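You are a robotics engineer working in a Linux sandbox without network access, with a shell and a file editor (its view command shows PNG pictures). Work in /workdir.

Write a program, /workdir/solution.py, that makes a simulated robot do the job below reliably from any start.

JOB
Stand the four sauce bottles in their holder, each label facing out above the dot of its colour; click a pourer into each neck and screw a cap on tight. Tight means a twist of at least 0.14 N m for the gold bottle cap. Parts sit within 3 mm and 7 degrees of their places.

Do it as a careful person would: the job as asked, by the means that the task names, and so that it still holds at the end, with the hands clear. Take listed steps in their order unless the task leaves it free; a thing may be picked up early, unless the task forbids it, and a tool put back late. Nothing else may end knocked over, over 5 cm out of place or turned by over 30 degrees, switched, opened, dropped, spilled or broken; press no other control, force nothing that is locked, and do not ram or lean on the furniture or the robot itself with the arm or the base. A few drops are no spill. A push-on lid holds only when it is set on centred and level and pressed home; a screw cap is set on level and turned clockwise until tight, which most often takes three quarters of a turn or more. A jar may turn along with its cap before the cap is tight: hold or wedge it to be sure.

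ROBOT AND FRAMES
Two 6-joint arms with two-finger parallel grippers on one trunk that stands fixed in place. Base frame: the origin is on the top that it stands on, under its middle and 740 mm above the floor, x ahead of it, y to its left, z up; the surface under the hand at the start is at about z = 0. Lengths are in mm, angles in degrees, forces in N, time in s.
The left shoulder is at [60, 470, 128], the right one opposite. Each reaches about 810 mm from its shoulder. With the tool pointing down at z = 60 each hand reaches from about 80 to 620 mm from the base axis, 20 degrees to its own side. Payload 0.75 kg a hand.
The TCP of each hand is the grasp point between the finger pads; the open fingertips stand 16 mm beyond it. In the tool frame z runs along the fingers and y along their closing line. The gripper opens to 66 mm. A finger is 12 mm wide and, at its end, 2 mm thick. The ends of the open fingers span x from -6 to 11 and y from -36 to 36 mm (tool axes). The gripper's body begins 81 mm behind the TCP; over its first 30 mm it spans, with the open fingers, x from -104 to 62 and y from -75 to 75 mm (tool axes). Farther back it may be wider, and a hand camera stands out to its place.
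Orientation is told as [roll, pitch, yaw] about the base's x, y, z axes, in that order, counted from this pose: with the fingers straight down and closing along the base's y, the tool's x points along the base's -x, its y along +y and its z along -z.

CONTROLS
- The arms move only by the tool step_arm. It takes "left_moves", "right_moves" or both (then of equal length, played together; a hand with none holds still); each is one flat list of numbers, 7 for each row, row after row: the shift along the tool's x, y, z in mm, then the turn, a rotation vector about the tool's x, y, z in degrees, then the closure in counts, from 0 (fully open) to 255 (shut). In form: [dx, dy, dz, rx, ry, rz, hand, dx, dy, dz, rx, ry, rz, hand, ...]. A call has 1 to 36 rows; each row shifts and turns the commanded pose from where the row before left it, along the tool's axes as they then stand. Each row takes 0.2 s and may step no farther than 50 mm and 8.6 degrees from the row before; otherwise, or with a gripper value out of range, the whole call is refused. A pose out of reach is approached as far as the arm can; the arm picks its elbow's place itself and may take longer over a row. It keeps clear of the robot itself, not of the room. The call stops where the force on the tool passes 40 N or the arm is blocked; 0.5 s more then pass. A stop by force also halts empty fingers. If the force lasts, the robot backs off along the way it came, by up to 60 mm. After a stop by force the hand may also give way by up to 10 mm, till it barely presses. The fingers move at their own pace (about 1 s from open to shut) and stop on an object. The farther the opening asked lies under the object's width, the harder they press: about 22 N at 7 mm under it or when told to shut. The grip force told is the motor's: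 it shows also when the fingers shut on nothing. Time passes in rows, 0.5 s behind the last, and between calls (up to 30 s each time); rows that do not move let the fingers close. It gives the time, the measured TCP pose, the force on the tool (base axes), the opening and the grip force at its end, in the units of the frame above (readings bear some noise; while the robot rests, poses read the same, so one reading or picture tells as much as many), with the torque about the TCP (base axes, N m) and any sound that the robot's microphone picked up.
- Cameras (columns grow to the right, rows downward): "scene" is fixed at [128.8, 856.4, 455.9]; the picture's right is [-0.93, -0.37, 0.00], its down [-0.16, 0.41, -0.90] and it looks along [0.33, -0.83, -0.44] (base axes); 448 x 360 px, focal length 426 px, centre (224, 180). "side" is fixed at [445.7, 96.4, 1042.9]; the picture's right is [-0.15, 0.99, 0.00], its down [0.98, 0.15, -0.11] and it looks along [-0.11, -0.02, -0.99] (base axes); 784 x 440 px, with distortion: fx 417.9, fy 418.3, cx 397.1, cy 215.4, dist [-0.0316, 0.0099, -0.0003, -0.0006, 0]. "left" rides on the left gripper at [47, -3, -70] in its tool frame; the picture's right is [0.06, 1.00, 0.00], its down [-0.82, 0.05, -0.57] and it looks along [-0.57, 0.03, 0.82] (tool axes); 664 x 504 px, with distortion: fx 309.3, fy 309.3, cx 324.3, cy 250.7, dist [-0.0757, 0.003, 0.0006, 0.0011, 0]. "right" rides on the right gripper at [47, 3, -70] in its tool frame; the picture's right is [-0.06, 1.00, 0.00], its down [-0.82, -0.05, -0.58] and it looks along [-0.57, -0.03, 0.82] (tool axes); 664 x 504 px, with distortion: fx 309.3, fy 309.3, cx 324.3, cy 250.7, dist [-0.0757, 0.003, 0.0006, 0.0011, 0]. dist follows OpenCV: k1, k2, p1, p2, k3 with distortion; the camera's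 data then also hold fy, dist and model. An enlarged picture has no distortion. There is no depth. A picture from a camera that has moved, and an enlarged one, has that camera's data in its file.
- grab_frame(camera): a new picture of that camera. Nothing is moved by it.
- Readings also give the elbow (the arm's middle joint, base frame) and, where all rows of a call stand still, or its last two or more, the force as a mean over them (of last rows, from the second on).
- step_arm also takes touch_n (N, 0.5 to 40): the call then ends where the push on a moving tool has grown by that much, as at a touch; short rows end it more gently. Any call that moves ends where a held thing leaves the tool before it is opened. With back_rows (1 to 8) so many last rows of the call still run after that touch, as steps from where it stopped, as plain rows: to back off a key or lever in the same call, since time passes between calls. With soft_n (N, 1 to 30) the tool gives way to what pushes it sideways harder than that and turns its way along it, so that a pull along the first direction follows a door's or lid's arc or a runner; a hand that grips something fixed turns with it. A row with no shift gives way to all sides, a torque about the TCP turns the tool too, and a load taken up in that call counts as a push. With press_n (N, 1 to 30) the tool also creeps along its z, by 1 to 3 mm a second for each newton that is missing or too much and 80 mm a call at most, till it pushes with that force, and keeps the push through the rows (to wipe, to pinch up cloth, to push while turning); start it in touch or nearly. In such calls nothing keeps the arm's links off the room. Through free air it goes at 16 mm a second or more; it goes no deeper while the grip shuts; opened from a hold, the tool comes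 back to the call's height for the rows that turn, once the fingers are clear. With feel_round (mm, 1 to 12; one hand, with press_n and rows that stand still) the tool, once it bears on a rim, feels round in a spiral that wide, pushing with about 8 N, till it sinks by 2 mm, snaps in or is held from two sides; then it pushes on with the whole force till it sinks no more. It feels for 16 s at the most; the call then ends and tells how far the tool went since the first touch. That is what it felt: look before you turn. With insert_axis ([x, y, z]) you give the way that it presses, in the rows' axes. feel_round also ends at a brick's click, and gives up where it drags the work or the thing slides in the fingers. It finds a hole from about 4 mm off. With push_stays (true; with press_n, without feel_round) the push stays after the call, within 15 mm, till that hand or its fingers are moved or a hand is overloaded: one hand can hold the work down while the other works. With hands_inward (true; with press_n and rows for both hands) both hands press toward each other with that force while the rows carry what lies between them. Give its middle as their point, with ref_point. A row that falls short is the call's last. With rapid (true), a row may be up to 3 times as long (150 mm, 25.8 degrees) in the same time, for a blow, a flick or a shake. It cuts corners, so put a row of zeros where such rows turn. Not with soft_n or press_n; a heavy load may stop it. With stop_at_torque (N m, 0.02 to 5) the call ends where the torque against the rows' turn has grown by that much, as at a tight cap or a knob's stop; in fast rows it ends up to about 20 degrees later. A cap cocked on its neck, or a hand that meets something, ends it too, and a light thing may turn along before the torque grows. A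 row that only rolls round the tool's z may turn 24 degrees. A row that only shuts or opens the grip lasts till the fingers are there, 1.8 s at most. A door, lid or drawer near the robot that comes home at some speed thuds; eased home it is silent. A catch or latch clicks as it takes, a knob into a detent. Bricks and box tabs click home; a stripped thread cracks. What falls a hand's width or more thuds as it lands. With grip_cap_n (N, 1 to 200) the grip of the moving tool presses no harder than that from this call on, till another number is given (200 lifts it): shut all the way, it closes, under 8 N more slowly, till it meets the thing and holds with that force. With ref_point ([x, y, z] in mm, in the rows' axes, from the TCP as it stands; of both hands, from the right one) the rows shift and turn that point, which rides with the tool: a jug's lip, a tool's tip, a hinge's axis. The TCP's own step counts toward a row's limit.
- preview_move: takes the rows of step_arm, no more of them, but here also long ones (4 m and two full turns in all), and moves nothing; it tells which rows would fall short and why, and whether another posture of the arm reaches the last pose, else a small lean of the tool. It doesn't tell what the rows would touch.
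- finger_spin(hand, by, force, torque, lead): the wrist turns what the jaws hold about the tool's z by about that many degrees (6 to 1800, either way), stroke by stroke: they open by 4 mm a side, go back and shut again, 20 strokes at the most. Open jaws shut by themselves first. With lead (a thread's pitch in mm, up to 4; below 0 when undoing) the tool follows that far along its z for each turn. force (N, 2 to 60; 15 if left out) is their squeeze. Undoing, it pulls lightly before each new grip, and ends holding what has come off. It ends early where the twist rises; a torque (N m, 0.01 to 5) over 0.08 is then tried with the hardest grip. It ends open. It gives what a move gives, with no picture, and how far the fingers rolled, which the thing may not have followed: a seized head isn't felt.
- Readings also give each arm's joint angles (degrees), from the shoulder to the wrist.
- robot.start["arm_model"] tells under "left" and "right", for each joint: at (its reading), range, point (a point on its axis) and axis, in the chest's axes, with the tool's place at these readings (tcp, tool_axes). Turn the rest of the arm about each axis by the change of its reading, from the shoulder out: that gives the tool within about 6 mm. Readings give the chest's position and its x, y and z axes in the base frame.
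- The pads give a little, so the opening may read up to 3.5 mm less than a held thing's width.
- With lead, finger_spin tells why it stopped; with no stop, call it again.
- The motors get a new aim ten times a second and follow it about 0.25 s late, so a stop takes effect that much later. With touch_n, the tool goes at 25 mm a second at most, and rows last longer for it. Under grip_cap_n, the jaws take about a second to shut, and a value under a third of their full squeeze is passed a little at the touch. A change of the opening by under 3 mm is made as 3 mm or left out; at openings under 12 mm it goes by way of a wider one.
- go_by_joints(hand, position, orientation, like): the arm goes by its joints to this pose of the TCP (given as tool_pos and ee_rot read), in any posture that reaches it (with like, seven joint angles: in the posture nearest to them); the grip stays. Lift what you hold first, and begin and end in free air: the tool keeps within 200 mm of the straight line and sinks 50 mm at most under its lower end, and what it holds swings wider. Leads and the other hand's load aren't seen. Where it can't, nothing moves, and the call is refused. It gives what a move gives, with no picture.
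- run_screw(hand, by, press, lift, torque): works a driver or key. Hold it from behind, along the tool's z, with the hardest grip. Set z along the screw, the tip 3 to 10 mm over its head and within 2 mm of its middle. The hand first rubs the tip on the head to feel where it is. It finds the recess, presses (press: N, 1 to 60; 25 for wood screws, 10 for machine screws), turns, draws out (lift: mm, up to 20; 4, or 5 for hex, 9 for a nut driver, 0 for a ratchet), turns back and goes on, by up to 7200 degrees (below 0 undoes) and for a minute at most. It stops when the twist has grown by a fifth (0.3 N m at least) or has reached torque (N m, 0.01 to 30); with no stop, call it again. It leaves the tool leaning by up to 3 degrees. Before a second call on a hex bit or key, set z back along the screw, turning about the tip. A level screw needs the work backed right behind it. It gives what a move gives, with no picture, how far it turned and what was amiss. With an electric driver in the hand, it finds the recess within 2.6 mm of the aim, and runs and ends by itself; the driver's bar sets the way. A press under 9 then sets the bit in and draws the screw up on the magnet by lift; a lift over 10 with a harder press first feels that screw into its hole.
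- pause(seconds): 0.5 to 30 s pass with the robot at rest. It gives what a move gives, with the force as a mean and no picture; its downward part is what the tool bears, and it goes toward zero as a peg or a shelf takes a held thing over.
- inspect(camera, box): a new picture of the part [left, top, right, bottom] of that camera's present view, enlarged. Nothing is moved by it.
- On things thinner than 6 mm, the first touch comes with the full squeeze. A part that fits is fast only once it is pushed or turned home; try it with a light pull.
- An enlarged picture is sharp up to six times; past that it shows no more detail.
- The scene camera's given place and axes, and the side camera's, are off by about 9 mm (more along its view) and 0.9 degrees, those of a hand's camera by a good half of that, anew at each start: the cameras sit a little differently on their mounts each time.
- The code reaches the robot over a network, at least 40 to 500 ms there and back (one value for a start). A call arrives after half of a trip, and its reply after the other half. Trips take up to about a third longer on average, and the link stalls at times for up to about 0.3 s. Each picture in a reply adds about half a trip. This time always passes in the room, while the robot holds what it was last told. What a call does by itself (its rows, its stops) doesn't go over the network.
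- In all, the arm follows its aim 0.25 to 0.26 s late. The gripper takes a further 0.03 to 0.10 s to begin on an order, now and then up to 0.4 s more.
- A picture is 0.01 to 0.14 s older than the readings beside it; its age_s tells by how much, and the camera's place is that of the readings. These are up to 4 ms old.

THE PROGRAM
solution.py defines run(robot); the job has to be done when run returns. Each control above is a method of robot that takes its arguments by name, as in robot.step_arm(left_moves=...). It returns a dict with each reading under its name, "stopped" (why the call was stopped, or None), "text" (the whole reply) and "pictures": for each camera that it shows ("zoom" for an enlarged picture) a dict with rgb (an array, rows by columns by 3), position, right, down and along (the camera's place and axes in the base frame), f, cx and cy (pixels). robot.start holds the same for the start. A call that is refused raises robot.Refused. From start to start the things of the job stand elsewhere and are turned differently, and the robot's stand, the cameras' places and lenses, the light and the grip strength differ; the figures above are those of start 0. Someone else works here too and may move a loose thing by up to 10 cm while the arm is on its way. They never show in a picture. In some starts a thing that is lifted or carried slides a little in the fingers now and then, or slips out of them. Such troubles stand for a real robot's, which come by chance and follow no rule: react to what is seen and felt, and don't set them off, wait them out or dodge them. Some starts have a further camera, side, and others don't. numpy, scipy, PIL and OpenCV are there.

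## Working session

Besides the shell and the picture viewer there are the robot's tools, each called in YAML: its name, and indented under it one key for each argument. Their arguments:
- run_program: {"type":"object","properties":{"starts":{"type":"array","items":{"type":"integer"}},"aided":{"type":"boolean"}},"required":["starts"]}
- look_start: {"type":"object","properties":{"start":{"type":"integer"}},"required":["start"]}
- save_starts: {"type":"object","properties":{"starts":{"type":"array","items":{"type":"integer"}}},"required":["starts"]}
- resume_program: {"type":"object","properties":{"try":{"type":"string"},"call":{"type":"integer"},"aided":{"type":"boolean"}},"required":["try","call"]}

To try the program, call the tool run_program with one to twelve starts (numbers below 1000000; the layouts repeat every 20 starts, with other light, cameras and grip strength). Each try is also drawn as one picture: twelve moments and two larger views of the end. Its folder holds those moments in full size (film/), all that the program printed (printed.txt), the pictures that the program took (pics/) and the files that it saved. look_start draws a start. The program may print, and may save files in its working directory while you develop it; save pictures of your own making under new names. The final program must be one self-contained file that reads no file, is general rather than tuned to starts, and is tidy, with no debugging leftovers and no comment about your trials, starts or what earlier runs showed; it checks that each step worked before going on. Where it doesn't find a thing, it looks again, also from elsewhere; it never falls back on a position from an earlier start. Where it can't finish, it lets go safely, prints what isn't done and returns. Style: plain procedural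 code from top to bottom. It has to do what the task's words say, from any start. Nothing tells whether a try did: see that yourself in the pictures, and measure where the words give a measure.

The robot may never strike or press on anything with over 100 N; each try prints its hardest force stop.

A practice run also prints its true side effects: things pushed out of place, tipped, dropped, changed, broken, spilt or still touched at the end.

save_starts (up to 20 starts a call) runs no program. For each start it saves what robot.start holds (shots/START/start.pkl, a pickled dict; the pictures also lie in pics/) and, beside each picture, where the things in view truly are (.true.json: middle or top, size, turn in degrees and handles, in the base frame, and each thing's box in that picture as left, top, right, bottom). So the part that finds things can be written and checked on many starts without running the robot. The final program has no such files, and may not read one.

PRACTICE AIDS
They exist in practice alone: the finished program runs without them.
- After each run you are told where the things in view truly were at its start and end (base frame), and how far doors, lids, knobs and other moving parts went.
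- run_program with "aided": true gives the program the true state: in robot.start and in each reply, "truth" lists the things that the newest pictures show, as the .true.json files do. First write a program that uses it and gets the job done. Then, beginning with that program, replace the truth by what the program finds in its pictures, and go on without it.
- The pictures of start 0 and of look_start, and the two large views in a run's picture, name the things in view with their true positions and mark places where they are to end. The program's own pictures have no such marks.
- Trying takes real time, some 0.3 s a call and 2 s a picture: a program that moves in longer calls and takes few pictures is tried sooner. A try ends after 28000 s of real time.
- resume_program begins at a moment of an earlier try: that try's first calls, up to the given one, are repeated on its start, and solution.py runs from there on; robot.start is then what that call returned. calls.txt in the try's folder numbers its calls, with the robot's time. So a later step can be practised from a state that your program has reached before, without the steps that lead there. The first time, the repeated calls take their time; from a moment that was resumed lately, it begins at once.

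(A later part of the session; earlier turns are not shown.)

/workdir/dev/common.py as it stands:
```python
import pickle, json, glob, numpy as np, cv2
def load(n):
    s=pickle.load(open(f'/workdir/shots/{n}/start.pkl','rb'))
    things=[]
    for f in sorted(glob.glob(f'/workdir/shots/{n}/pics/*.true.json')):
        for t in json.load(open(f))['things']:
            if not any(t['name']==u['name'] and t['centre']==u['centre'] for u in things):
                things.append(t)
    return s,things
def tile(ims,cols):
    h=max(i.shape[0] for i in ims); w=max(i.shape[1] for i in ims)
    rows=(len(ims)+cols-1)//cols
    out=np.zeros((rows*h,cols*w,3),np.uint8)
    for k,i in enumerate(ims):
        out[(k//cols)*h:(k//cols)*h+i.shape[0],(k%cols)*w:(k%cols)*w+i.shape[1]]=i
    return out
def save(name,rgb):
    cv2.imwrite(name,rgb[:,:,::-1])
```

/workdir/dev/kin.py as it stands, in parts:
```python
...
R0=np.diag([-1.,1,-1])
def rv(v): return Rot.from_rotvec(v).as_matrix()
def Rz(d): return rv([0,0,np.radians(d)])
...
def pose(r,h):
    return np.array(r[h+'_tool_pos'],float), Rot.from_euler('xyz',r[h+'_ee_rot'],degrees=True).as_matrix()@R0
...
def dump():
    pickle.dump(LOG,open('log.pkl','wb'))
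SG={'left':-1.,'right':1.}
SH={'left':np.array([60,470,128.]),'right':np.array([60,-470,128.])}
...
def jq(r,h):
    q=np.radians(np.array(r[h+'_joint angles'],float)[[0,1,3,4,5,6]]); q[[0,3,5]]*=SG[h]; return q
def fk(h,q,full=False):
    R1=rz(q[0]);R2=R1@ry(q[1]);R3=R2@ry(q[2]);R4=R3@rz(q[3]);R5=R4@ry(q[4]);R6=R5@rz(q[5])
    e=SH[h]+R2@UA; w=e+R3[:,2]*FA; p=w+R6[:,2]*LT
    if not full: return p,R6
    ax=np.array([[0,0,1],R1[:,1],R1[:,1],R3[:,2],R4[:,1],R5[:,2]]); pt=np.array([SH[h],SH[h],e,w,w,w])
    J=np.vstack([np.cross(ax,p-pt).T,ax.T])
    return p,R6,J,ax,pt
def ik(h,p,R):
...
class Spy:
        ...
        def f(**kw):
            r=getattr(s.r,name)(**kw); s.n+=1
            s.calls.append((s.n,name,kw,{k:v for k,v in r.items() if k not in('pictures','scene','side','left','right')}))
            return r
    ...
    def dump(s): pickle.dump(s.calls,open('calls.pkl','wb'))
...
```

```bash
cd /workdir; cat > dev/m3.py <<'EOF'
import sys; sys.path.insert(0,'dev')
from common import *
from kin import *
np.set_printoptions(precision=2,suppress=True,linewidth=170)
def chroma(rgb):
    l=np.log(cv2.GaussianBlur(rgb.astype('f4'),(0,0),0.8)+8)
    return np.dstack([l[...,0]-l[...,1],l[...,2]-l[...,1],l[...,1]])
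for n in range(20):
    s,th=load(n)
    out=[]
    for c in ('left','right'):
        im=s['pictures'][c]['rgb'][:180]; f=chroma(im).reshape(-1,3)
        g=f[(f[:,0]<-0.08)&(f[:,2]>3.8)]
        m=np.median(g,0)
        out+=[np.median(im.reshape(-1,3),0).round(),m[:2],np.percentile(g[:,:2]-m[:2],[1,99],axis=0).T.ravel()]
    print(n,*out)
ims=[]
for run,i in (('005_start4',3),('005_start11',30),('005_start16',9),('004_start3',26)):
    L=pickle.load(open(f'runs/{run}/log.pkl','rb'))
    t,r=L[i]; im=r['pictures'][t[1]]['rgb']; f=chroma(im)
    g=f[:180].reshape(-1,3); g=g[(g[:,0]<-0.08)&(g[:,2]>3.8)]; f=f-np.median(g,0)
    ims+=[im,cv2.cvtColor(np.clip(100+f[...,0]*200,0,255).astype('u1'),cv2.COLOR_GRAY2RGB),cv2.cvtColor(np.clip(150+f[...,1]*150,0,255).astype('u1'),cv2.COLOR_GRAY2RGB)]
save('view/a.png',tile([cv2.resize(i[:380],None,fx=.7,fy=.7,interpolation=cv2.INTER_AREA) for i in ims],3))
EOF
python3 dev/m3.py
```

```text
0 [109. 144. 122.] [-0.27 -0.15] [-0.05  0.13 -0.05  0.05] [105. 132. 104.] [-0.21 -0.21] [-0.04  0.06 -0.04  0.03]
1 [113. 130.  99.] [-0.14 -0.25] [-0.05  0.05 -0.04  0.05] [148. 156. 116.] [-0.09 -0.3 ] [-0.02  0.01 -0.02  0.02]
2 [128. 149. 112.] [-0.15 -0.27] [-0.04  0.06 -0.06  0.04] [120. 143. 110.] [-0.18 -0.23] [-0.05  0.06 -0.06  0.03]
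3 [133. 166. 147.] [-0.24 -0.1 ] [-0.05  0.11 -0.06  0.15] [134. 160. 129.] [-0.19 -0.16] [-0.04  0.07 -0.06  0.04]
4 [112. 134. 103.] [-0.17 -0.23] [-0.05  0.08 -0.05  0.07] [138. 165. 133.] [-0.18 -0.2 ] [-0.05  0.08 -0.07  0.06]
5 [136. 168. 138.] [-0.23 -0.16] [-0.08  0.11 -0.07  0.06] [131. 144. 107.] [-0.12 -0.25] [-0.04  0.04 -0.06  0.04]
6 [150. 173. 143.] [-0.15 -0.19] [-0.05  0.06 -0.05  0.07] [131. 156. 127.] [-0.18 -0.18] [-0.05  0.08 -0.07  0.05]
7 [145. 154. 119.] [-0.12 -0.22] [-0.05  0.03 -0.05  0.03] [163. 179. 138.] [-0.11 -0.21] [-0.05  0.03 -0.06  0.03]
8 [125. 136. 104.] [-0.11 -0.25] [-0.04  0.03 -0.04  0.17] [137. 163. 134.] [-0.19 -0.15] [-0.04  0.09 -0.06  0.11]
9 [108. 131. 106.] [-0.19 -0.18] [-0.04  0.07 -0.05  0.07] [139. 165. 139.] [-0.2  -0.15] [-0.05  0.07 -0.08  0.06]
10 [137. 157. 123.] [-0.18 -0.19] [-0.08  0.06 -0.06  0.49] [139. 166. 133.] [-0.18 -0.2 ] [-0.04  0.04 -0.07  0.05]
11 [82. 98. 79.] [-0.16 -0.19] [-0.05  0.07 -0.05  0.08] [134. 155. 121.] [-0.14 -0.21] [-0.05  0.05 -0.05  0.06]
12 [114. 128. 104.] [-0.12 -0.19] [-0.05  0.04 -0.06  0.04] [140. 151. 122.] [-0.12 -0.2 ] [-0.06  0.03 -0.05  0.04]
13 [117. 127.  98.] [-0.13 -0.23] [-0.06  0.04 -0.04  0.24] [148. 166. 127.] [-0.13 -0.23] [-0.05  0.04 -0.07  0.04]
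14 [69. 84. 62.] [-0.19 -0.27] [-0.05  0.07 -0.05  0.04] [112. 129.  94.] [-0.18 -0.27] [-0.06  0.09 -0.04  0.03]
15 [136. 158. 129.] [-0.14 -0.19] [-0.04  0.05 -0.04  0.07] [118. 141. 116.] [-0.19 -0.17] [-0.06  0.07 -0.05  0.06]
16 [ 92. 110.  85.] [-0.19 -0.23] [-0.05  0.08 -0.05  0.08] [123. 154. 125.] [-0.23 -0.19] [-0.04  0.07 -0.04  0.05]
17 [127. 144. 114.] [-0.15 -0.21] [-0.06  0.06 -0.05  0.04] [166. 185. 149.] [-0.11 -0.2 ] [-0.04  0.03 -0.07  0.03]
18 [111. 134. 107.] [-0.2  -0.18] [-0.04  0.09 -0.04  0.07] [105. 128. 103.] [-0.2  -0.19] [-0.03  0.1  -0.06  0.09]
19 [119. 142. 114.] [-0.18 -0.16] [-0.05  0.08 -0.06  0.14] [147. 169. 135.] [-0.13 -0.21] [-0.04  0.04 -0.04  0.06]
```

View /workdir/view/a.png

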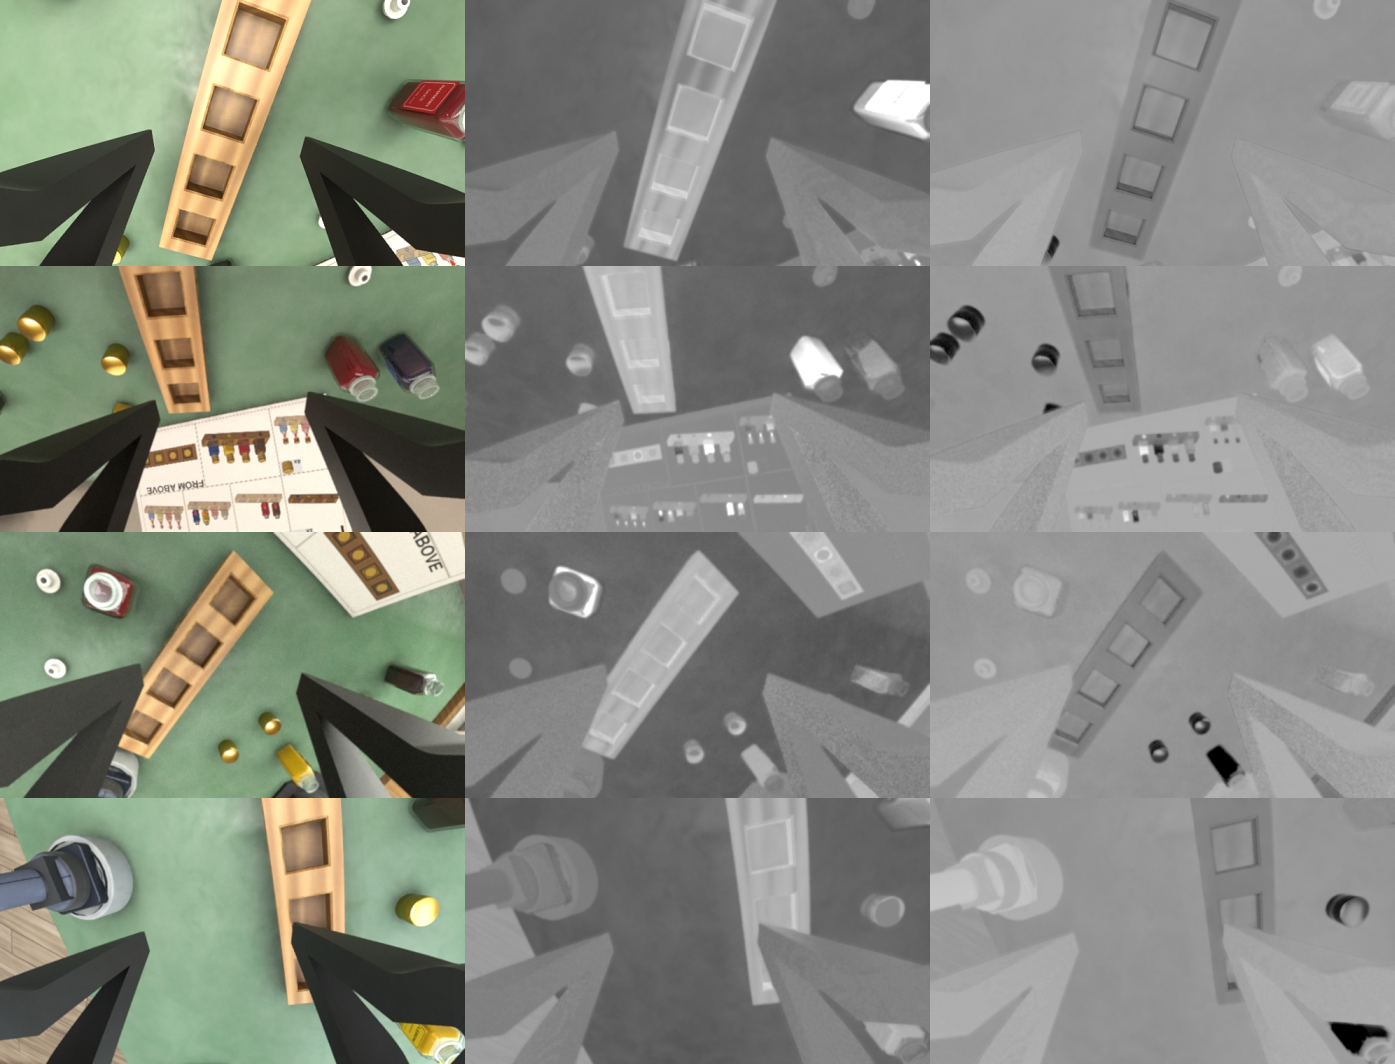

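```bash
cd /workdir; cat > dev/vis0.py <<'EOF'
import sys; sys.path.insert(0,'/workdir/dev')
from common import *
from kin import *
from types import SimpleNamespace as NS
def mkview(pic):
    v=NS(f=pic['f'],fy=pic.get('fy',pic['f']),cx=pic['cx'],cy=pic['cy'],dist=np.array(pic.get('dist',np.zeros(5)),float))
    U,_,Vt=np.linalg.svd(np.c_[pic['right'],pic['down'],pic['along']]); v.R=U@Vt; v.p=np.array(pic['position'],float)
    v.rgb=pic['rgb']; s=cv2.GaussianBlur(v.rgb.astype('f4'),(0,0),0.7)
    l=np.log(s+8); a=l[...,0]-l[...,1]; b=l[...,2]-l[...,1]
    g=(a<-0.06)&(b<-0.05)&(b>-0.45)&(l[...,1]>3.8)
    v.a=a-np.median(a[g]); v.b=b-np.median(b[g]); v.l=l[...,1]-np.median(l[...,1][g])
    v.g=np.median(s[g],0); v.n=s/v.g
    return v
def project(v,P,R=None,p=None):
    R=v.R if R is None else R; p=v.p if p is None else p
    C=(P-p)@R; z=np.maximum(C[...,2],1e-3); x=C[...,0]/z; y=C[...,1]/z
    r2=np.minimum(x*x+y*y,4); k1,k2,p1,p2,k3=v.dist; s=1+r2*(k1+r2*(k2+r2*k3))
    return np.stack([v.f*(x*s+2*p1*x*y+p2*(r2+2*x*x))+v.cx-.5,v.fy*(y*s+p1*(r2+2*y*y)+2*p2*x*y)+v.cy-.5],-1)
def sample(im,uv):
    return cv2.remap(im,uv[...,0].astype('f4'),uv[...,1].astype('f4'),cv2.INTER_LINEAR,borderMode=cv2.BORDER_CONSTANT,borderValue=(np.nan,)*3)
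def holder_edges(cam):
    """points, tangents, outward direction, kind; holder frame"""
    E=[]
    def seg(a,b,kind,n):
        a=np.array(a,float);b=np.array(b,float)
        for t in (np.arange(n)+.5)/n: E.append(np.r_[a+(b-a)*(.06+.88*t),(b-a)/np.linalg.norm(b-a),kind])
    C=[(-155,-37),(155,-37),(155,37),(-155,37)]
    for i in range(4):
        a=np.array(C[i]);b=np.array(C[(i+1)%4]);t=(b-a)/np.linalg.norm(b-a);o=np.array([t[1],-t[0]])
        n=int(np.linalg.norm(b-a)/5)
        facing=(cam[:2]-a)@o
        if facing>0:
            seg([*a,0],[*b,0],0,n)
            if facing/cam[2]>0.15: seg([*a,32],[*b,32],1,n)
        else: seg([*a,32],[*b,32],0,n)
    for x in (-111,-37,37,111):
        m=24.3;C=[(x-m,-m),(x-m,m),(x+m,m),(x+m,-m)]
        for i in range(4): seg([*C[i],32],[*C[(i+1)%4],32],2,8)
    return np.array(E)
def measure(v,X,T,kind,w):
    u=project(v,X);t=project(v,X+T)-u; sc=np.linalg.norm(t,axis=1); t/=sc[:,None]
    n=np.c_[-t[:,1],t[:,0]]
    s=np.arange(-w-2,w+2.01,.5)
    uv=u[:,None]+n[:,None]*s[None,:,None]
    P=sum(sample(v.n,uv+t[:,None]*k) for k in (-1,0,1))/3
    wood=P[...,0]-P[...,1]; lum=P[...,1]
    d=np.full(len(X),np.nan)
    for i in range(len(X)):
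        if not np.isfinite(P[i]).all(): continue
        if kind[i]==0: F=wood[i]
        else: F=lum[i]
        g=F[:-2]-F[2:]
        A=P[i,:,0]/P[i,:,1]
        ok=np.zeros(len(g),bool)
        k=np.arange(3,len(g)-3)
        ins=np.clip(k+1-4,0,None);outs=np.clip(k+1+4,None,len(s)-1)
        if kind[i]==0: ok[k]=(A[ins]>1.25)&(A[outs]<1.17)&(lum[i][outs]>.4)
        else: ok[k]=(A[ins]>1.2)&(A[outs]>1.25)
        ok[1:-1]&=(g[1:-1]>=g[:-2])&(g[1:-1]>=g[2:])
        if not ok.any(): continue
        m=g[ok].max()
        if m<.04: continue
        j=np.flatnonzero(ok&(g>=m*(.4 if kind[i]==2 else 1)))[0]
        d[i]=s[j+1]+.5*.5*(g[j-1]-g[j+1])/(g[j-1]-2*g[j]+g[j+1]-1e-9)
    return u+n*d[:,None],n
def fit_holder(v,c,yaw,draw=None):
    Rh=Rz(yaw);c=np.r_[c[:2],0]
    R0_,p0=v.R.copy(),v.p.copy()
    # coarse
    wood=np.where((v.a>.3)&(v.a<.9)&(v.b>-.65)&(v.b<-.02),1,np.where(v.l<-.8,0,-1)).astype('f4')
    G=np.array([[x,y,32] for x in np.arange(-175,176,7) for y in np.arange(-56,57,7)],float)
    Wt=np.where((abs(G[:,0])<155)&(abs(G[:,1])<37),1,-1.)
    pk=(abs((G[:,0]+148)%74-37)<23)&(abs(G[:,1])<23)&(abs(G[:,0])<150)
    best=None
    X=G@Rh.T+c
    for dy in (-6,-3,0,3,6):
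        Xr=G@Rz(yaw+dy).T+c
        sh=np.array([[x,y,0] for x in range(-36,37,4) for y in range(-36,37,4)])
        uv=project(v,Xr[None]+sh[:,None])
        sc=np.nansum(sample(wood,uv)*Wt,1)
        k=sc.argmax()
        if best is None or sc[k]>best[0]: best=(sc[k],dy,sh[k])
    v.R=Rz(-best[1])@v.R; v.p=c+Rz(-best[1])@(v.p-c-best[2])
    for w in (12,8,6,4,3,2,2):
        E=holder_edges(Rh.T@(v.p-c)); X=E[:,:3]@Rh.T+c; T=E[:,3:6]@Rh.T
        m,n=measure(v,X,T,E[:,6],w); ok=np.isfinite(m[:,0])
        if ok.sum()<20: return None
        X,m,n=X[ok],m[ok],n[ok]
        for it in range(4):
            f=lambda x:((project(v,X,rv(x[:3])@v.R,v.p+x[3:])-m)*n).sum(1)
            r=f(np.zeros(6));J=np.array([(f(e*1e-4)-r)/1e-4 for e in np.eye(6)]).T
            W=1/(1+(r/(w/6))**2)/.5**2
            pr=np.r_[Rot.from_matrix(v.R@R0_.T).as_rotvec(),v.p-p0];Pi=np.diag([1/.1**2]*3+[1/30**2]*3)
            H=J.T@(J*W[:,None])+Pi
            x=-np.linalg.solve(H,J.T@(W*r)+Pi@pr)
            v.R=rv(x[:3])@v.R;v.p=v.p+x[3:]
    if draw is not None:
        for q,rr in zip(m,r): cv2.circle(draw,tuple((q*16).astype(int)),16,(0,0,255) if abs(rr)<.6 else (255,0,0),-1,shift=4)
    return NS(R=v.R,p=v.p,R0=R0_,p0=p0,cov=np.linalg.inv(H),n=(abs(r)<.6).sum(),tot=len(r),res=[np.median(r[E[ok,6]==k]) for k in range(3)],rms=1.48*np.median(abs(r)))
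if __name__=='__main__':
    np.set_printoptions(precision=2,suppress=True,linewidth=170)
    for run in sys.argv[1:]:
        L=pickle.load(open(f'runs/{run}/log.pkl','rb'))
        hol=[t for t in L[0][1]['truth'] if 'holder' in t['name']][0]
        out=[];ims=[]
        for t,r in L[1:]:
            h=t[1];v=mkview(r['pictures'][h]);im=v.rgb.copy()
            F=fit_holder(v,np.array(hol['centre']),hol['yaw'],im);ims.append(im)
            if F is None: continue
            out.append((h,t[2],t[3],{k:x for k,x in r.items() if k!='pictures'},F))
            if run==sys.argv[1]: print(h,t[2],np.degrees(jq(r,h)).round(),np.degrees(Rot.from_matrix(F.R@F.R0.T).as_rotvec()),F.p-F.p0,F.n,F.tot,round(F.rms,2),np.degrees(np.sqrt(np.diag(F.cov)[:3])),np.array(F.res))
        pickle.dump(out,open(f'dev/poses_{run}.pkl','wb'))
        if run==sys.argv[1]: save('view/a.png',tile([i[:380] for i in ims[2::12]],2))
EOF
python3 dev/vis0.py 005_start11 005_start4 005_start16 004_start3 2>&1 | grep -v Warn
```

```text
  return _methods._mean(a, axis=axis, dtype=dtype,
  ret = ret.dtype.type(ret / rcount)
left dith [-71.  29.  57.   0.  94. -84.] [-2.26  0.62 -3.65] [-11.64   2.89  10.54] 161 182 0.12 [0.23 0.1  0.04] [ 0.01   nan -0.11]
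left plain [-63.   3.  90.  13.  70.  -1.] [-1.36 -0.59 -3.66] [-4.32  5.94  7.54] 201 283 0.29 [0.14 0.11 0.1 ] [ 0.18 -0.12 -0.37]
left dith [-63.   2.  91.  14.  70.  -1.] [-1.41 -0.62 -3.66] [-4.27  6.02  7.14] 206 285 0.29 [0.13 0.1  0.1 ] [ 0.2  -0.11 -0.33]
left dith [-58.  33.  42.   0. 105.  88.] [-3.16  0.28 -3.9 ] [ 4.69 -4.83  8.47] 215 287 0.19 [0.14 0.1  0.06] [ 0.12 -0.08 -0.36]
left plain [-65.  21.  69.  11.  79.  -5.] [-1.65 -0.21 -3.82] [-3.27  5.94  7.82] 241 324 0.19 [0.11 0.06 0.05] [ 0.16 -0.08 -0.12]
left dith [-65.  20.  70.  11.  79.  -5.] [-1.64 -0.24 -3.82] [-3.53  5.82  7.9 ] 240 321 0.18 [0.11 0.06 0.05] [ 0.13 -0.07 -0.14]
left dith [-64.  30.  60.   0.  91. -61.] [-1.93  0.31 -3.6 ] [-9.12  2.73 11.08] 190 221 0.22 [0.16 0.07 0.04] [ 0.11 -0.05 -0.14]
left plain [-69. -10. 102.  -6.  73.  27.] [-1.03  0.34 -3.93] [10.34  2.31 24.04] 220 287 0.44 [0.17 0.16 0.13] [ 0.07 -0.11 -0.47]
left dith [-70. -10. 102.  -6.  72.  27.] [-1.15 -0.08 -3.65] [ 6.72  2.87 23.03] 237 280 0.35 [0.16 0.15 0.13] [ 0.05 -0.12 -0.41]
left dith [-67.  21.  54.   0. 105. -56.] [-1.26  0.55 -4.21] [-6.8   0.14 13.6 ] 243 315 0.27 [0.2  0.13 0.05] [ 0.07 -0.01 -0.69]
left plain [-77.  16.  73.  11.  88. -26.] [-0.53  0.76 -4.12] [-5.44  2.51 13.33] 253 302 0.19 [0.15 0.09 0.05] [ 0.06 -0.04 -0.45]
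left dith [-77.  16.  73.  12.  88. -26.] [-0.55  0.78 -4.14] [-5.14  2.56 13.07] 233 299 0.24 [0.16 0.09 0.05] [ 0.07 -0.04 -0.58]
left dith [ -77.   42.   41.   -0.   98. -131.] [-2.25  1.24 -3.83] [-13.31  -3.2   12.6 ] 138 150 0.13 [0.17 0.19 0.06] [ 0.04   nan -0.05]
left plain [-74.  39.  34.  -0. 112. -92.] [-1.96  1.01 -4.04] [-12.27   0.29  11.  ] 176 191 0.1 [0.78 0.13 0.04] [-0.01   nan -0.17]
left dith [-74.  38.  35.  -0. 112. -92.] [-1.95  1.   -4.07] [-12.05   0.37  10.87] 174 194 0.11 [0.85 0.12 0.04] [-0.02   nan -0.22]
left dith [-72.  26.  59.  -1.  96.  32.] [-3.14  0.72 -3.6 ] [3.12 1.42 6.7 ] 253 306 0.26 [0.14 0.07 0.04] [ 0.17 -0.04 -0.19]
left plain [ -66.   27.   60.   -8.   84. -142.] [-2.35  0.15 -3.34] [-10.57  -4.54  14.26] 253 260 0.12 [0.34 0.09 0.02] [ 0.     nan -0.09]
left dith [ -66.   28.   60.   -8.   84. -142.] [-2.48  0.21 -3.31] [-10.34  -4.49  14.44] 260 272 0.13 [0.31 0.08 0.02] [ 0.01   nan -0.1 ]
left dith [-68.  31.  57.  -1.  94. -87.] [-2.02  0.6  -3.59] [-25.65   3.46  11.61] 109 118 0.07 [0.24 0.24 0.05] [ 0.     nan -0.01]
left plain [-65.  20.  68.  -2.  90.  45.] [-3.19  0.12 -3.48] [3.37 1.05 7.19] 218 292 0.24 [0.13 0.08 0.06] [ 0.13 -0.08 -0.42]
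left dith [-65.  18.  68.  -2.  90.  45.] [-3.18  0.04 -3.46] [2.81 1.17 6.85] 228 300 0.29 [0.13 0.09 0.06] [ 0.09 -0.07 -0.37]
left dith [-62.  21.  71.  -1.  89. -37.] [-2.22  0.03 -3.5 ] [-6.17  4.54  9.84] 223 286 0.24 [0.13 0.07 0.05] [ 0.26 -0.08 -0.16]
left plain [-73.  12.  79.  18.  81. -27.] [-0.82  0.33 -3.96] [-6.93  5.05  8.28] 237 317 0.27 [0.15 0.08 0.06] [ 0.17 -0.08 -0.34]
left dith [-73.  12.  80.  18.  81. -26.] [-0.84  0.31 -3.98] [-6.7   5.34  8.04] 234 313 0.23 [0.15 0.08 0.06] [ 0.17 -0.09 -0.34]
right dith [ 62.  28.  48.  -0. 106. 146.] [-2.44 -4.28  1.84] [-4.58  2.85 -3.41] 195 250 0.34 [0.24 0.1  0.04] [ 0.1  nan -0.5]
right plain [  57.    1.   85.   -4.   81. -122.] [-3.48 -5.54  2.98] [-4.57 10.81  4.13] 135 173 0.23 [0.4  0.15 0.06] [ 0.02   nan -0.23]
right dith [  57.    0.   85.   -4.   81. -122.] [-3.21 -5.4   2.93] [-3.62  9.28  3.75] 134 167 0.15 [0.41 0.15 0.06] [-0.01   nan -0.38]
right dith [68. 20. 63. -0. 98. 53.] [-3.26 -5.07  2.74] [ 1.73  4.73 -5.22] 187 207 0.16 [0.54 0.14 0.03] [-0.03   nan -0.38]
right plain [ 76.  25.  54. -16.  95.  84.] [-2.55 -3.9   1.6 ] [3.1  6.54 6.87] 106 144 0.29 [0.44 0.17 0.08] [-0.01   nan -0.54]
right dith [ 76.  26.  54. -16.  96.  84.] [-3.2  -3.93  1.68] [3.   9.21 4.83] 112 145 0.28 [0.49 0.16 0.08] [-0.02   nan -0.44]
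right dith [59. 13. 75. -0. 93. 99.] [-3.31 -4.52  3.18] [-1.9   0.77 -6.26] 138 145 0.2 [0.77 0.33 0.04] [-0.05   nan -0.29]
right plain [ 59.  40.  37.   4. 104.  75.] [-3.51 -3.96  1.95] [-0.78  4.64 -5.36] 150 175 0.26 [0.23 0.13 0.06] [-0.02   nan -0.29]
right dith [ 59.  41.  38.   4. 103.  75.] [-3.42 -4.01  2.18] [-1.04  3.78 -5.83] 143 165 0.22 [0.22 0.12 0.06] [-0.     nan -0.19]
right dith [61. 16. 74. -0. 92. 52.] [-1.79 -5.19  3.26] [ 0.77 -4.76 -6.46] 165 183 0.16 [0.19 0.12 0.04] [-0.06   nan -0.18]
right plain [  52.   23.   70.   11.   89. -124.] [-3.4  -4.88  3.75] [-3.03 11.05  0.74] 180 186 0.15 [0.41 0.11 0.03] [-0.06   nan -0.17]
right dith [  52.   24.   69.   11.   89. -125.] [-3.27 -4.81  3.81] [-3.19 10.31  0.39] 179 183 0.14 [0.38 0.11 0.03] [-0.05   nan -0.19]
right dith [ 58.  13.  74.  -0.  94. -40.] [-4.16 -4.89  3.17] [ 3.69 11.32  4.13] 180 215 0.17 [0.23 0.14 0.05] [ 0.05   nan -0.51]
right plain [54. 13. 86. 13. 76. 27.] [-4.55 -4.46  4.51] [ 3.6   3.98 -5.14] 173 194 0.15 [0.17 0.09 0.05] [ 0.05   nan -0.16]
right dith [54. 14. 86. 13. 76. 28.] [-4.4  -4.49  4.63] [ 3.35  3.4  -5.42] 185 204 0.18 [0.16 0.08 0.04] [ 0.05   nan -0.19]
right dith [ 67.  23.  62.  -0.  96. 101.] [-2.28 -4.63  2.82] [-1.3   0.25 -4.63] 170 200 0.19 [0.27 0.15 0.04] [-0.     nan -0.39]
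right plain [  50.   27.   53.    5.   92. -150.] [-4.42 -4.62  2.47] [-6.58 14.07 -0.23] 212 241 0.13 [0.2  0.09 0.03] [ 0.02   nan -0.39]
right dith [  50.   28.   51.    5.   92. -151.] [-3.91 -4.71  2.47] [-6.94 11.45  0.55] 200 234 0.14 [0.22 0.09 0.03] [ 0.03   nan -0.4 ]
right dith [  59.   29.   56.   -0.   97. -150.] [-3.24 -4.77  2.87] [-5.8  10.96  0.78] 149 177 0.15 [0.27 0.1  0.05] [ 0.02   nan -0.23]
right plain [ 76.  22.  75. -12.  94. 150.] [-2.47 -4.47  3.84] [-2.94  6.12 -1.31] 165 171 0.11 [0.22 0.06 0.03] [-0.02   nan -0.09]
right dith [ 76.  20.  76. -12.  94. 150.] [-2.11 -4.6   3.78] [-3.08  4.65 -0.91] 168 189 0.13 [0.23 0.06 0.03] [ 0.03   nan -0.12]
right dith [65. 10. 76. -0. 94. 56.] [-3.97 -4.54  3.14] [ 4.02  6.14 -2.37] 165 189 0.18 [0.22 0.12 0.04] [ 0.05   nan -0.33]
right plain [ 54.  28.  50.   4. 103. -76.] [-3.49 -5.06  2.19] [-1.78 10.67  2.57] 167 178 0.17 [0.74 0.17 0.04] [-0.06   nan -0.22]
right dith [ 54.  29.  50.   4. 102. -77.] [-3.48 -5.04  2.37] [-1.88 10.67  2.55] 172 185 0.17 [0.75 0.16 0.04] [-0.06   nan -0.26]
```

```bash
cd /workdir; cat > dev/m4.py <<'EOF'
import sys; sys.path.insert(0,'/workdir/dev')
from vis0 import *
from scipy.optimize import least_squares
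np.set_printoptions(precision=2,suppress=True,linewidth=190)
def grav(h,q):
    p,R,J,ax,pt=fk(h,q,True)
    e,w=pt[2],pt[3]
    ms=[(0.8,SH[h]+(e-SH[h])*.6,1),(0.6,(e+w)/2,2),(0.4,w,3),(0.7,w+R[:,2]*70-R[:,0]*10,5)]
    return np.array([sum(ax[j]@np.cross(c-pt[j],[0,0,-9.81*m]) for m,c,k in ms if k>=j) for j in range(6)])/1000
def model(h,q,cam,x,feat):
    dq=np.radians(feat@x[6:]) if feat.ndim==2 else 0
    p,R=fk(h,q+dq)
    return p+R@(cam[0]+x[:3]),R@rv(np.radians(x[3:6]))@cam[1]
def feats(h,q,qc,kind):
    g=grav(h,q); F=[np.eye(6)]
    if 'g' in kind: F.append(np.diag(g)[:,1:5])
    if 's' in kind: F.append(np.diag(q-np.radians([SG[h]*65,20,65,0,90,0])))
    if 'b' in kind: F.append(np.diag(np.tanh(g/.03))[:,[3,4]])
    if 'd' in kind: F.append(np.diag(np.clip(np.degrees(qc-q),-1,1)))
    if 'e' in kind: F+= [np.diag(np.sin(q)),np.diag(np.cos(q))]
    return np.hstack(F)
for run in ('005_start11','005_start4','005_start16','004_start3'):
  D=pickle.load(open(f'dev/poses_{run}.pkl','rb'))
  for h in ('left','right'):
    S=[]
    for hh,k,qc,r,F in D:
        if hh!=h or F.n<.6*F.tot or F.n<90 or np.degrees(np.sqrt(F.cov[0,0]+F.cov[1,1]))>.9: continue
        p,R=pose(r,h);q=ik(h,p,R)
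        S.append((q,qc,(R.T@(F.p0-p),R.T@F.R0),F))
    for kind in ('','g','gs','gb','ge'):
        FE=[feats(h,q,qc,kind) for q,qc,c,F in S];n=6+FE[0].shape[1]
        def raw(x):
            out=[]
            for (q,qc,c,F),fe in zip(S,FE):
                p,R=model(h,q,c,x,fe); out.append(np.r_[Rot.from_matrix(F.R@R.T).as_rotvec(),F.p-p])
            return np.array(out)
        Wt=[np.linalg.inv(np.linalg.cholesky(F.cov*2+np.diag([np.radians(.15)**2]*3+[.5**2]*3))) for q,qc,c,F in S]
        pr=np.r_[[4]*3,[.6]*3,[4]*6,[3]*(n-12)]
        f=lambda x:np.r_[np.concatenate([w@e for w,e in zip(Wt,raw(x))]),x/pr]
        o=least_squares(f,np.zeros(n),loss='soft_l1');e=raw(o.x);e[:,:3]=np.degrees(e[:,:3])
        print(run,h,len(S),kind.ljust(3),'mad',1.48*np.median(abs(e),0),'chi',round(2*o.cost/len(S)/6,2),o.x if kind in('','g','gb') else '')
EOF
python3 dev/m4.py
```

```text
005_start11 left 24     mad [0.34 0.08 0.08 0.49 1.16 1.04] chi 1.18 [  6.01   2.91 -10.05  -0.41  -0.31   0.02  -0.23  -0.53   0.81  -1.6   -2.13   3.38]
005_start11 left 24 g   mad [0.38 0.09 0.07 0.41 1.11 0.84] chi 1.11 [ 5.87  2.87 -9.33 -0.41 -0.28  0.02 -0.23 -1.12  0.99 -1.6  -2.11  3.38  0.07 -0.05  0.06  0.43]
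005_start11 left 24 gs  mad [0.35 0.09 0.06 0.47 1.01 0.95] chi 1.08 
005_start11 left 24 gb  mad [0.41 0.09 0.07 0.37 1.13 0.87] chi 1.1 [ 5.9   2.85 -9.37 -0.4  -0.26  0.02 -0.23 -1.17  0.64 -1.59 -2.1   3.38  0.07  0.04  0.37  0.76 -0.04 -0.09]
005_start11 left 24 ge  mad [0.34 0.12 0.05 0.43 1.06 0.7 ] chi 1.04 
005_start11 right 24     mad [0.57 0.17 0.07 1.14 2.26 1.63] chi 1.04 [-2.98 -0.47 -1.92  0.54  0.4  -0.01  2.14  1.21 -1.24 -5.82  0.36 -1.29]
005_start11 right 24 g   mad [0.45 0.2  0.07 1.06 1.63 0.8 ] chi 0.83 [-2.96 -0.3  -2.9   0.6   0.48 -0.02  2.16  2.39  0.71 -5.87  0.35 -1.27 -0.14 -0.48 -1.16  0.43]
005_start11 right 24 gs  mad [0.36 0.19 0.07 0.67 1.85 0.85] chi 0.72 
005_start11 right 24 gb  mad [0.42 0.21 0.08 1.11 1.58 0.8 ] chi 0.83 [-2.98 -0.28 -3.02  0.6   0.47 -0.02  2.16  2.38  0.74 -5.87  0.32 -1.26 -0.14 -0.49 -1.19 -0.37  0.01  0.08]
005_start11 right 24 ge  mad [0.38 0.19 0.06 0.68 1.94 0.69] chi 0.71 
005_start4 left 22     mad [0.26 0.52 0.06 2.39 1.31 1.57] chi 1.5 [-2.12 -1.48 -1.21 -0.66  0.28  0.03 -0.24  0.82 -1.16  2.68  1.99 -1.57]
005_start4 left 22 g   mad [0.23 0.37 0.07 2.12 1.17 0.94] chi 1.34 [-1.8  -1.48 -1.23 -0.69  0.21  0.01 -0.25  1.41 -5.98  2.7   2.11 -1.55 -0.06  1.15 -0.9  -1.11]
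005_start4 left 22 gs  mad [0.24 0.4  0.1  2.03 1.14 0.58] chi 1.26 
005_start4 left 22 gb  mad [0.2  0.37 0.07 2.09 1.25 0.93] chi 1.34 [-1.81 -1.46 -1.19 -0.69  0.22  0.01 -0.25  1.4  -6.05  2.69  2.1  -1.55 -0.06  1.16 -0.64  0.25 -0.02 -0.09]
005_start4 left 22 ge  mad [0.25 0.42 0.12 2.   1.14 0.55] chi 1.25 
005_start4 right 24     mad [0.31 0.27 0.05 1.63 1.33 0.9 ] chi 0.79 [-9.29 -3.69  3.23 -0.12  0.06  0.04 -0.03 -0.21  0.49  1.   -1.38 -0.74]
005_start4 right 24 g   mad [0.33 0.32 0.06 1.74 1.35 0.87] chi 0.71 [-9.2  -3.67  2.69 -0.09  0.09  0.03 -0.05 -0.49  0.58  1.03 -1.43 -0.75  0.04  0.    0.56 -1.24]
005_start4 right 24 gs  mad [0.32 0.29 0.08 1.46 1.56 0.75] chi 0.67 
005_start4 right 24 gb  mad [0.34 0.31 0.06 1.72 1.28 0.86] chi 0.69 [-9.17 -3.65  2.51 -0.11  0.08  0.03 -0.05 -0.46  0.61  1.03 -1.44 -0.75  0.04 -0.    1.63 -1.43 -0.1   0.02]
005_start4 right 24 ge  mad [0.33 0.32 0.05 1.41 1.62 0.71] chi 0.63 
005_start16 left 21     mad [0.94 0.27 0.25 1.45 3.15 5.64] chi 2.08 [-3.14  1.51  1.13 -0.09  0.34 -0.05 -1.37  0.26 -0.32  0.23 -1.62 -1.48]
005_start16 left 21 g   mad [0.97 0.19 0.2  1.09 2.97 5.12] chi 1.99 [-2.9   1.78 -1.8  -0.04  0.45 -0.06 -1.41 -0.24 -2.98  0.28 -1.95 -1.49  0.09  0.73 -1.87 -2.92]
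005_start16 left 21 gs  mad [0.82 0.2  0.19 1.35 3.04 4.04] chi 1.88 
005_start16 left 21 gb  mad [0.95 0.18 0.21 1.09 2.92 5.13] chi 1.98 [-2.9   1.81 -1.72 -0.03  0.46 -0.06 -1.4  -0.26 -3.03  0.3  -1.94 -1.48  0.09  0.75 -3.08 -3.03  0.11 -0.  ]
005_start16 left 21 ge  mad [0.88 0.23 0.17 1.33 3.11 3.94] chi 1.83 
005_start16 right 24     mad [0.49 0.18 0.07 0.69 1.69 0.54] chi 0.87 [-8.07  4.99  5.7  -0.12  0.16 -0.08  1.01  0.65 -0.64 -1.89 -0.37 -0.29]
005_start16 right 24 g   mad [0.53 0.16 0.07 0.75 1.83 0.5 ] chi 0.85 [-8.15  4.98  6.29 -0.13  0.16 -0.07  1.01  0.42  0.56 -1.89 -0.32 -0.29  0.02 -0.3   0.17  0.42]
005_start16 right 24 gs  mad [0.52 0.18 0.04 0.88 1.8  0.51] chi 0.83 
005_start16 right 24 gb  mad [0.49 0.17 0.07 0.75 1.81 0.48] chi 0.84 [-8.21  4.93  6.29 -0.12  0.16 -0.07  1.01  0.42  0.97 -1.89 -0.35 -0.29  0.03 -0.4  -0.31 -0.87  0.04  0.14]
005_start16 right 24 ge  mad [0.52 0.18 0.04 0.83 1.77 0.59] chi 0.83 
004_start3 left 24     mad [0.1  0.71 0.12 3.14 0.62 1.1 ] chi 1.83 [ 1.36 -0.94  3.06 -0.14  0.01 -0.02  1.05 -1.12  0.48 -4.4  -0.79 -2.81]
004_start3 left 24 g   mad [0.13 0.69 0.11 2.64 0.81 1.35] chi 1.67 [ 0.98 -1.27  5.25 -0.16 -0.04 -0.02  1.06 -2.12 -2.15 -4.36 -0.53 -2.82  0.11  0.59  1.89  0.58]
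004_start3 left 24 gs  mad [0.15 0.64 0.12 2.5  0.77 1.26] chi 1.55 
004_start3 left 24 gb  mad [0.15 0.72 0.11 2.48 0.79 1.36] chi 1.66 [ 0.96 -1.24  5.35 -0.16 -0.05 -0.02  1.05 -2.11 -2.05 -4.35 -0.52 -2.83  0.11  0.56  1.46  0.26  0.05  0.04]
004_start3 left 24 ge  mad [0.14 0.64 0.12 2.46 0.83 1.36] chi 1.53 
004_start3 right 23     mad [0.25 0.76 0.12 2.92 2.92 2.41] chi 3.11 [-2.65  3.98 -1.51 -0.06  0.23  0.    2.01 -0.06 -0.55 -2.56 -2.15  5.29]
004_start3 right 23 g   mad [0.3  0.75 0.1  3.27 3.22 1.86] chi 3.0 [-2.68  4.03 -2.26 -0.05  0.25  0.01  1.98 -0.8   1.55 -2.53 -2.32  5.26  0.09 -0.46  0.   -0.36]
004_start3 right 23 gs  mad [0.33 0.71 0.09 2.98 1.66 2.22] chi 2.86 
004_start3 right 23 gb  mad [0.31 0.81 0.1  3.22 3.34 1.84] chi 2.98 [-2.61  4.1  -2.42 -0.09  0.33  0.01  1.99 -0.83  1.12 -2.54 -2.31  5.27  0.1  -0.37  0.34  2.29 -0.09 -0.29]
004_start3 right 23 ge  mad [0.31 0.68 0.09 3.06 1.93 1.81] chi 2.79 
```

```bash
cd /workdir; cat > dev/m5.py <<'EOF'
import sys; sys.path.insert(0,'/workdir/dev')
from vis0 import *
ims=[]
for run,i in (('005_start4',3),('005_start11',5),('005_start16',9),('004_start3',26),('004_start3',7),('005_start11',34)):
    L=pickle.load(open(f'runs/{run}/log.pkl','rb'))
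    hol=[t for t in L[0][1]['truth'] if 'holder' in t['name']][0]
    t,r=L[i];v=mkview(r['pictures'][t[1]]);fit_holder(v,np.array(hol['centre']),hol['yaw'])
    Rh=Rz(hol['yaw']);c=np.r_[hol['centre'][:2],0]
    cam=Rh.T@(v.p-c)
    xs=min((-111,-37,37,111),key=lambda x:np.linalg.norm(project(v,Rh@[x,0,32]+c)-[324,120]))
    s=4;G=np.stack(np.meshgrid(np.arange(-50,50,1/s)+xs,np.arange(50,-50,-1/s),[32.]),-1)[:,:,0]
    uv=project(v,G@Rh.T+c)
    im=cv2.remap(v.rgb,uv[...,0].astype('f4'),uv[...,1].astype('f4'),cv2.INTER_CUBIC)
    for m in (24.3,):
        for sx in (-1,1):
            for sy in (-1,1): cv2.circle(im,(int((50+sx*m)*s),int((50+sy*m)*s)),1,(0,0,255),-1)
    for y in (-37,37): cv2.line(im,(0,(50+y)*s),(30,(50+y)*s),(0,0,255))
    cv2.putText(im,str((cam-[xs,0,32]).round()),(2,14),0,.5,(0,0,0))
    ims.append(im)
save('view/a.png',tile(ims,3))
EOF
python3 dev/m5.py 2>/dev/null
```

```text
(no output)
```

View /workdir/view/a.png

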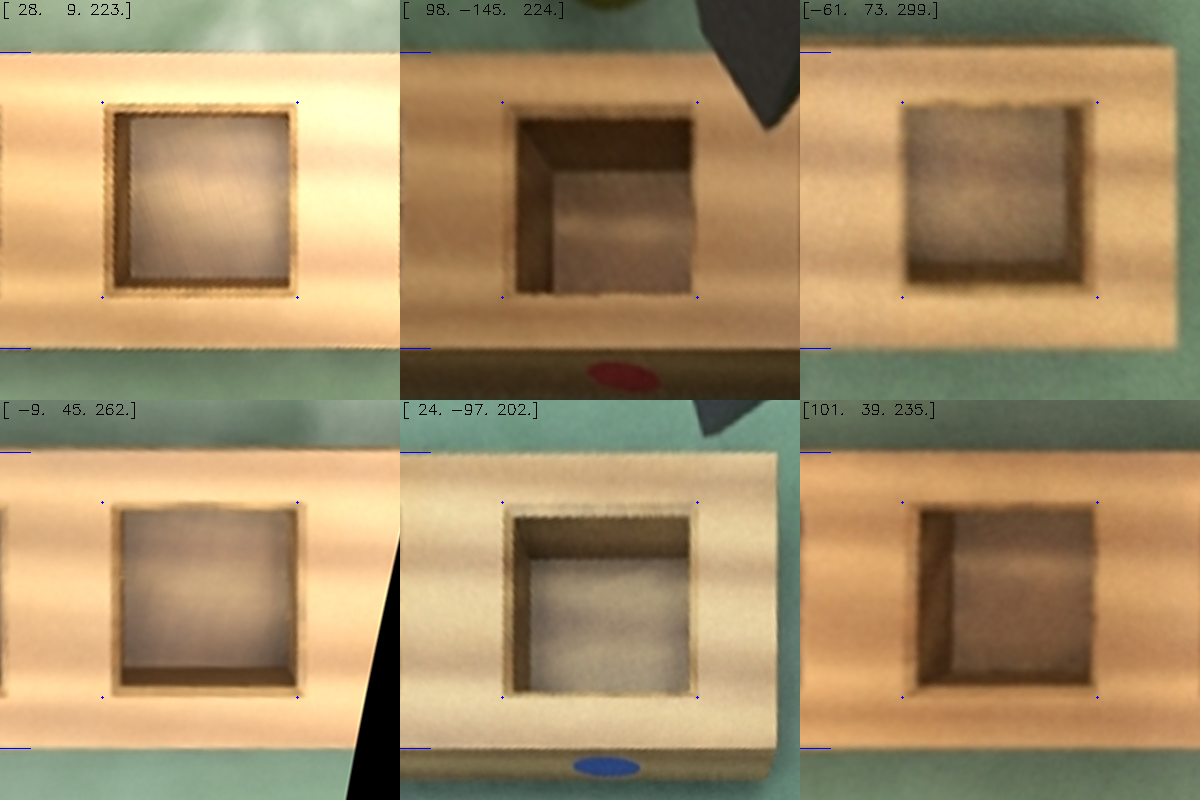

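```bash
cd /workdir; python3 - <<'EOF'
s=open('dev/vis0.py').read()
a=s.index("    for x in (-111,-37,37,111):\n        m=24.3"); b=s.index("    return np.array(E)")
s=s[:a]+'''    for x in (-111,-37,37,111):
        m=22.3;C=np.array([(x-m,-m),(x-m,m),(x+m,m),(x+m,-m)])
        for i in range(4):
            a,b=C[i],C[(i+1)%4];t=(b-a)/np.linalg.norm(b-a);o=np.array([t[1],-t[0]])
            slope=((cam[:2]-a)@o)/(cam[2]-10)
            if slope*20*309/np.linalg.norm(cam-[*a,20])/np.hypot(1,slope)<3: continue
            seg([*a,30],[*b,30],2,8)
            n0=len(E); seg([*b,10],[*a,10],3,8)
            for e in E[n0:]:
                up=e[:3]+(cam-e[:3])*22/(cam[2]-10)
                if abs((up[:2]-(a+b)/2)@t)>m-3 or slope>1.5: e[6]=-1
    E=[e for e in E if e[6]>=0]
'''+s[b:]
s=s.replace("(.4 if kind[i]==2 else 1)","1").replace("for k in range(3)],rms","for k in range(4)],X=E[ok,:3],kind=E[ok,6],m=m,nn=n,r=r,rms")
s=s.replace("else: ok[k]=(A[ins]>1.2)&(A[outs]>1.25)","else: ok[k]=(A[ins]>1.2)&(A[outs]>1.2)")
s=s.replace("if run==sys.argv[1]: print","if 0: print")
open('dev/vis0.py','w').write(s)
EOF
python3 dev/vis0.py 005_start11 005_start4 005_start16 004_start3 2>/dev/null
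cat > dev/m6.py <<'EOF'
import sys; sys.path.insert(0,'/workdir/dev')
from vis0 import *
from scipy.optimize import least_squares
src=open('dev/m4.py').read(); exec(src[src.index('np.set_print'):src.index('for run in')])
V=NS(f=309.3,fy=309.3,cx=324.3,cy=250.7,dist=np.array([-0.0757,0.003,0.0006,0.0011,0]))
def geo(X,kind,g):
    X=X.copy();out=kind<2
    X[out,0]*=1+g[0]/155;X[out,1]*=1+g[1]/37
    xs=np.round((X[:,0]-37)/74)*74+37
    X[~out,0]=(xs*(1+g[2]/74)+(X[:,0]-xs)*(1+g[3]/22.3))[~out];X[~out,1]*=1+g[3]/22.3
    X[kind==2,2]+=g[4];X[kind==3,2]+=g[5]
    return X
for run in ('005_start11','005_start4','005_start16','004_start3'):
  D=pickle.load(open(f'dev/poses_{run}.pkl','rb'))
  hol=[t for t in pickle.load(open(f'runs/{run}/log.pkl','rb'))[0][1]['truth'] if 'holder' in t['name']][0]
  Rh=Rz(hol['yaw']);c=np.r_[hol['centre'][:2],0]
  for h in ('left','right'):
    S=[]
    for hh,k,qc,r,F in D:
        if hh!=h or F.n<.7*F.tot or F.n<90: continue
        p,R=pose(r,h);q=ik(h,p,R)
        S.append((q,qc,(R.T@(F.p0-p),R.T@F.R0),F))
    for kind in ('','g'):
        FE=[feats(h,q,qc,kind) for q,qc,cc,F in S];n=6+FE[0].shape[1]
        def raw(x):
            out=[]
            for (q,qc,cc,F),fe in zip(S,FE):
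                p,R=model(h,q,cc,x[:n],fe); out.append(((project(V,geo(F.X,F.kind,x[n:])@Rh.T+c,R,p)+x[n+6:n+8]-F.m)*F.nn).sum(1))
            return out
        pr=np.r_[[4]*3,[.6]*3,[4]*6,[3]*(n-12),[1]*6,.01,.01]
        o=least_squares(lambda x:np.r_[np.concatenate(raw(x))/.5,x/pr],np.zeros(n+8),loss='soft_l1',max_nfev=25)
        e=raw(o.x)
        print(run,h,len(S),kind.ljust(3),'px %.2f'%(1.48*np.median(abs(np.concatenate(e)))),'free %.2f'%np.median([s[3].rms for s in S]),o.x[:n],o.x[n:n+6])
EOF
python3 dev/m6.py
```

```text
005_start11 left 24     px 0.45 free 0.14 [  6.83   3.46 -11.37  -0.52  -0.65   0.99   0.05   0.68  -0.49  -1.88  -1.45   2.92] [-1.61 -0.59 -0.77 -0.13 -0.29 -0.21]
005_start11 left 24 g   px 0.42 free 0.14 [  5.63   3.28 -11.65  -0.46  -0.33   0.92   0.01  -0.01  -0.06  -1.84  -1.84   2.94   0.04   0.03  -0.64  -0.45] [-1.45 -0.55 -0.73 -0.11 -0.25 -0.22]
005_start11 right 24     px 0.54 free 0.16 [-0.88 -1.04  0.32  0.34 -0.03  0.54  2.05  0.91 -0.95 -5.7   0.19 -2.  ] [ 0.01 -0.15  0.42  0.21 -1.62 -1.41]
005_start11 right 24 g   px 0.32 free 0.16 [-2.47 -2.25  0.12  0.53  0.23 -2.11  2.07  1.93 -1.91 -5.73  0.39  0.71 -0.1   0.16 -0.5   0.51] [-0.4  -0.23 -0.19 -0.3  -0.11  0.14]
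005_start4 left 22     px 0.44 free 0.13 [-1.01 -1.86  0.56 -0.73  0.12  0.2  -0.28  0.24 -0.62  2.7   1.72 -1.89] [ 0.71  0.02  0.61 -0.36  0.36  0.2 ]
005_start4 left 22 g   px 0.35 free 0.13 [-0.46 -0.79 -2.6  -0.68  0.1   1.05 -0.33  1.49 -0.29  2.79  1.72 -2.74 -0.1  -0.13 -1.1  -0.42] [ 0.63  0.06  0.49 -0.22  0.26  0.12]
005_start4 right 24     px 0.47 free 0.14 [-9.72 -3.    5.06 -0.07  0.06  0.86  0.06  0.09 -0.    0.93 -1.07 -1.39] [-1.04 -0.41 -0.35  0.02 -0.52 -0.78]
005_start4 right 24 g   px 0.31 free 0.14 [-9.88 -3.28  4.35 -0.04  0.13  0.16  0.04 -0.49  0.46  0.95 -1.32 -0.77  0.05 -0.02  0.29 -0.43] [-0.81 -0.36 -0.25 -0.22  0.01 -0.18]
005_start16 left 24     px 0.53 free 0.22 [-0.92  0.97  5.41 -0.37 -0.2  -0.35 -0.84  0.37 -0.1  -0.31 -2.06 -0.41] [-0.98 -0.32 -0.39 -0.31 -0.68 -0.24]
005_start16 left 24 g   px 0.38 free 0.22 [-1.88  2.65  4.68 -0.05  0.05  0.1  -0.92 -0.65  0.48 -0.24 -2.43 -1.    0.09 -0.01 -0.08 -0.1 ] [-0.68 -0.3  -0.22 -0.45 -0.27  0.15]
005_start16 right 24     px 0.61 free 0.13 [-7.84  3.87  7.41  0.05  0.11 -2.25  0.81  0.99 -1.11 -1.69 -0.08  1.53] [-0.95 -0.43 -0.28 -0.04 -0.71 -0.74]
005_start16 right 24 g   px 0.61 free 0.13 [-6.95  4.07  3.11  0.1   0.09 -2.35  0.76  2.07  0.42 -1.65 -0.01  1.58 -0.06 -0.43 -1.64 -1.2 ] [-0.86 -0.35 -0.22 -0.07 -0.56 -0.63]
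004_start3 left 24     px 0.53 free 0.14 [ 1.76 -1.61  3.09 -0.36 -0.14  0.73  0.75 -0.31 -0.38 -4.09 -0.44 -3.83] [-1.84 -0.35 -1.06 -0.53  0.6   0.79]
004_start3 left 24 g   px 0.41 free 0.14 [ 0.91 -2.36  6.67 -0.39 -0.06  0.07  0.87 -1.7  -1.81 -4.16 -0.37 -3.05  0.09  0.43  1.53  0.14] [-1.08 -0.28 -0.54 -0.36  0.18  0.31]
004_start3 right 22     px 0.82 free 0.18 [-2.24  3.9  -1.43 -0.13  0.07  0.65  1.93 -0.07 -0.02 -2.59 -2.59  4.42] [-0.49 -0.43 -0.02  0.15 -1.3  -1.39]
004_start3 right 22 g   px 0.71 free 0.18 [-3.5   4.69  0.94 -0.    0.18  0.39  1.97 -1.39  1.47 -2.65 -2.86  4.69  0.09 -0.22  1.51 -0.43] [-0.69 -0.46 -0.08  0.14 -1.34 -1.37]
```

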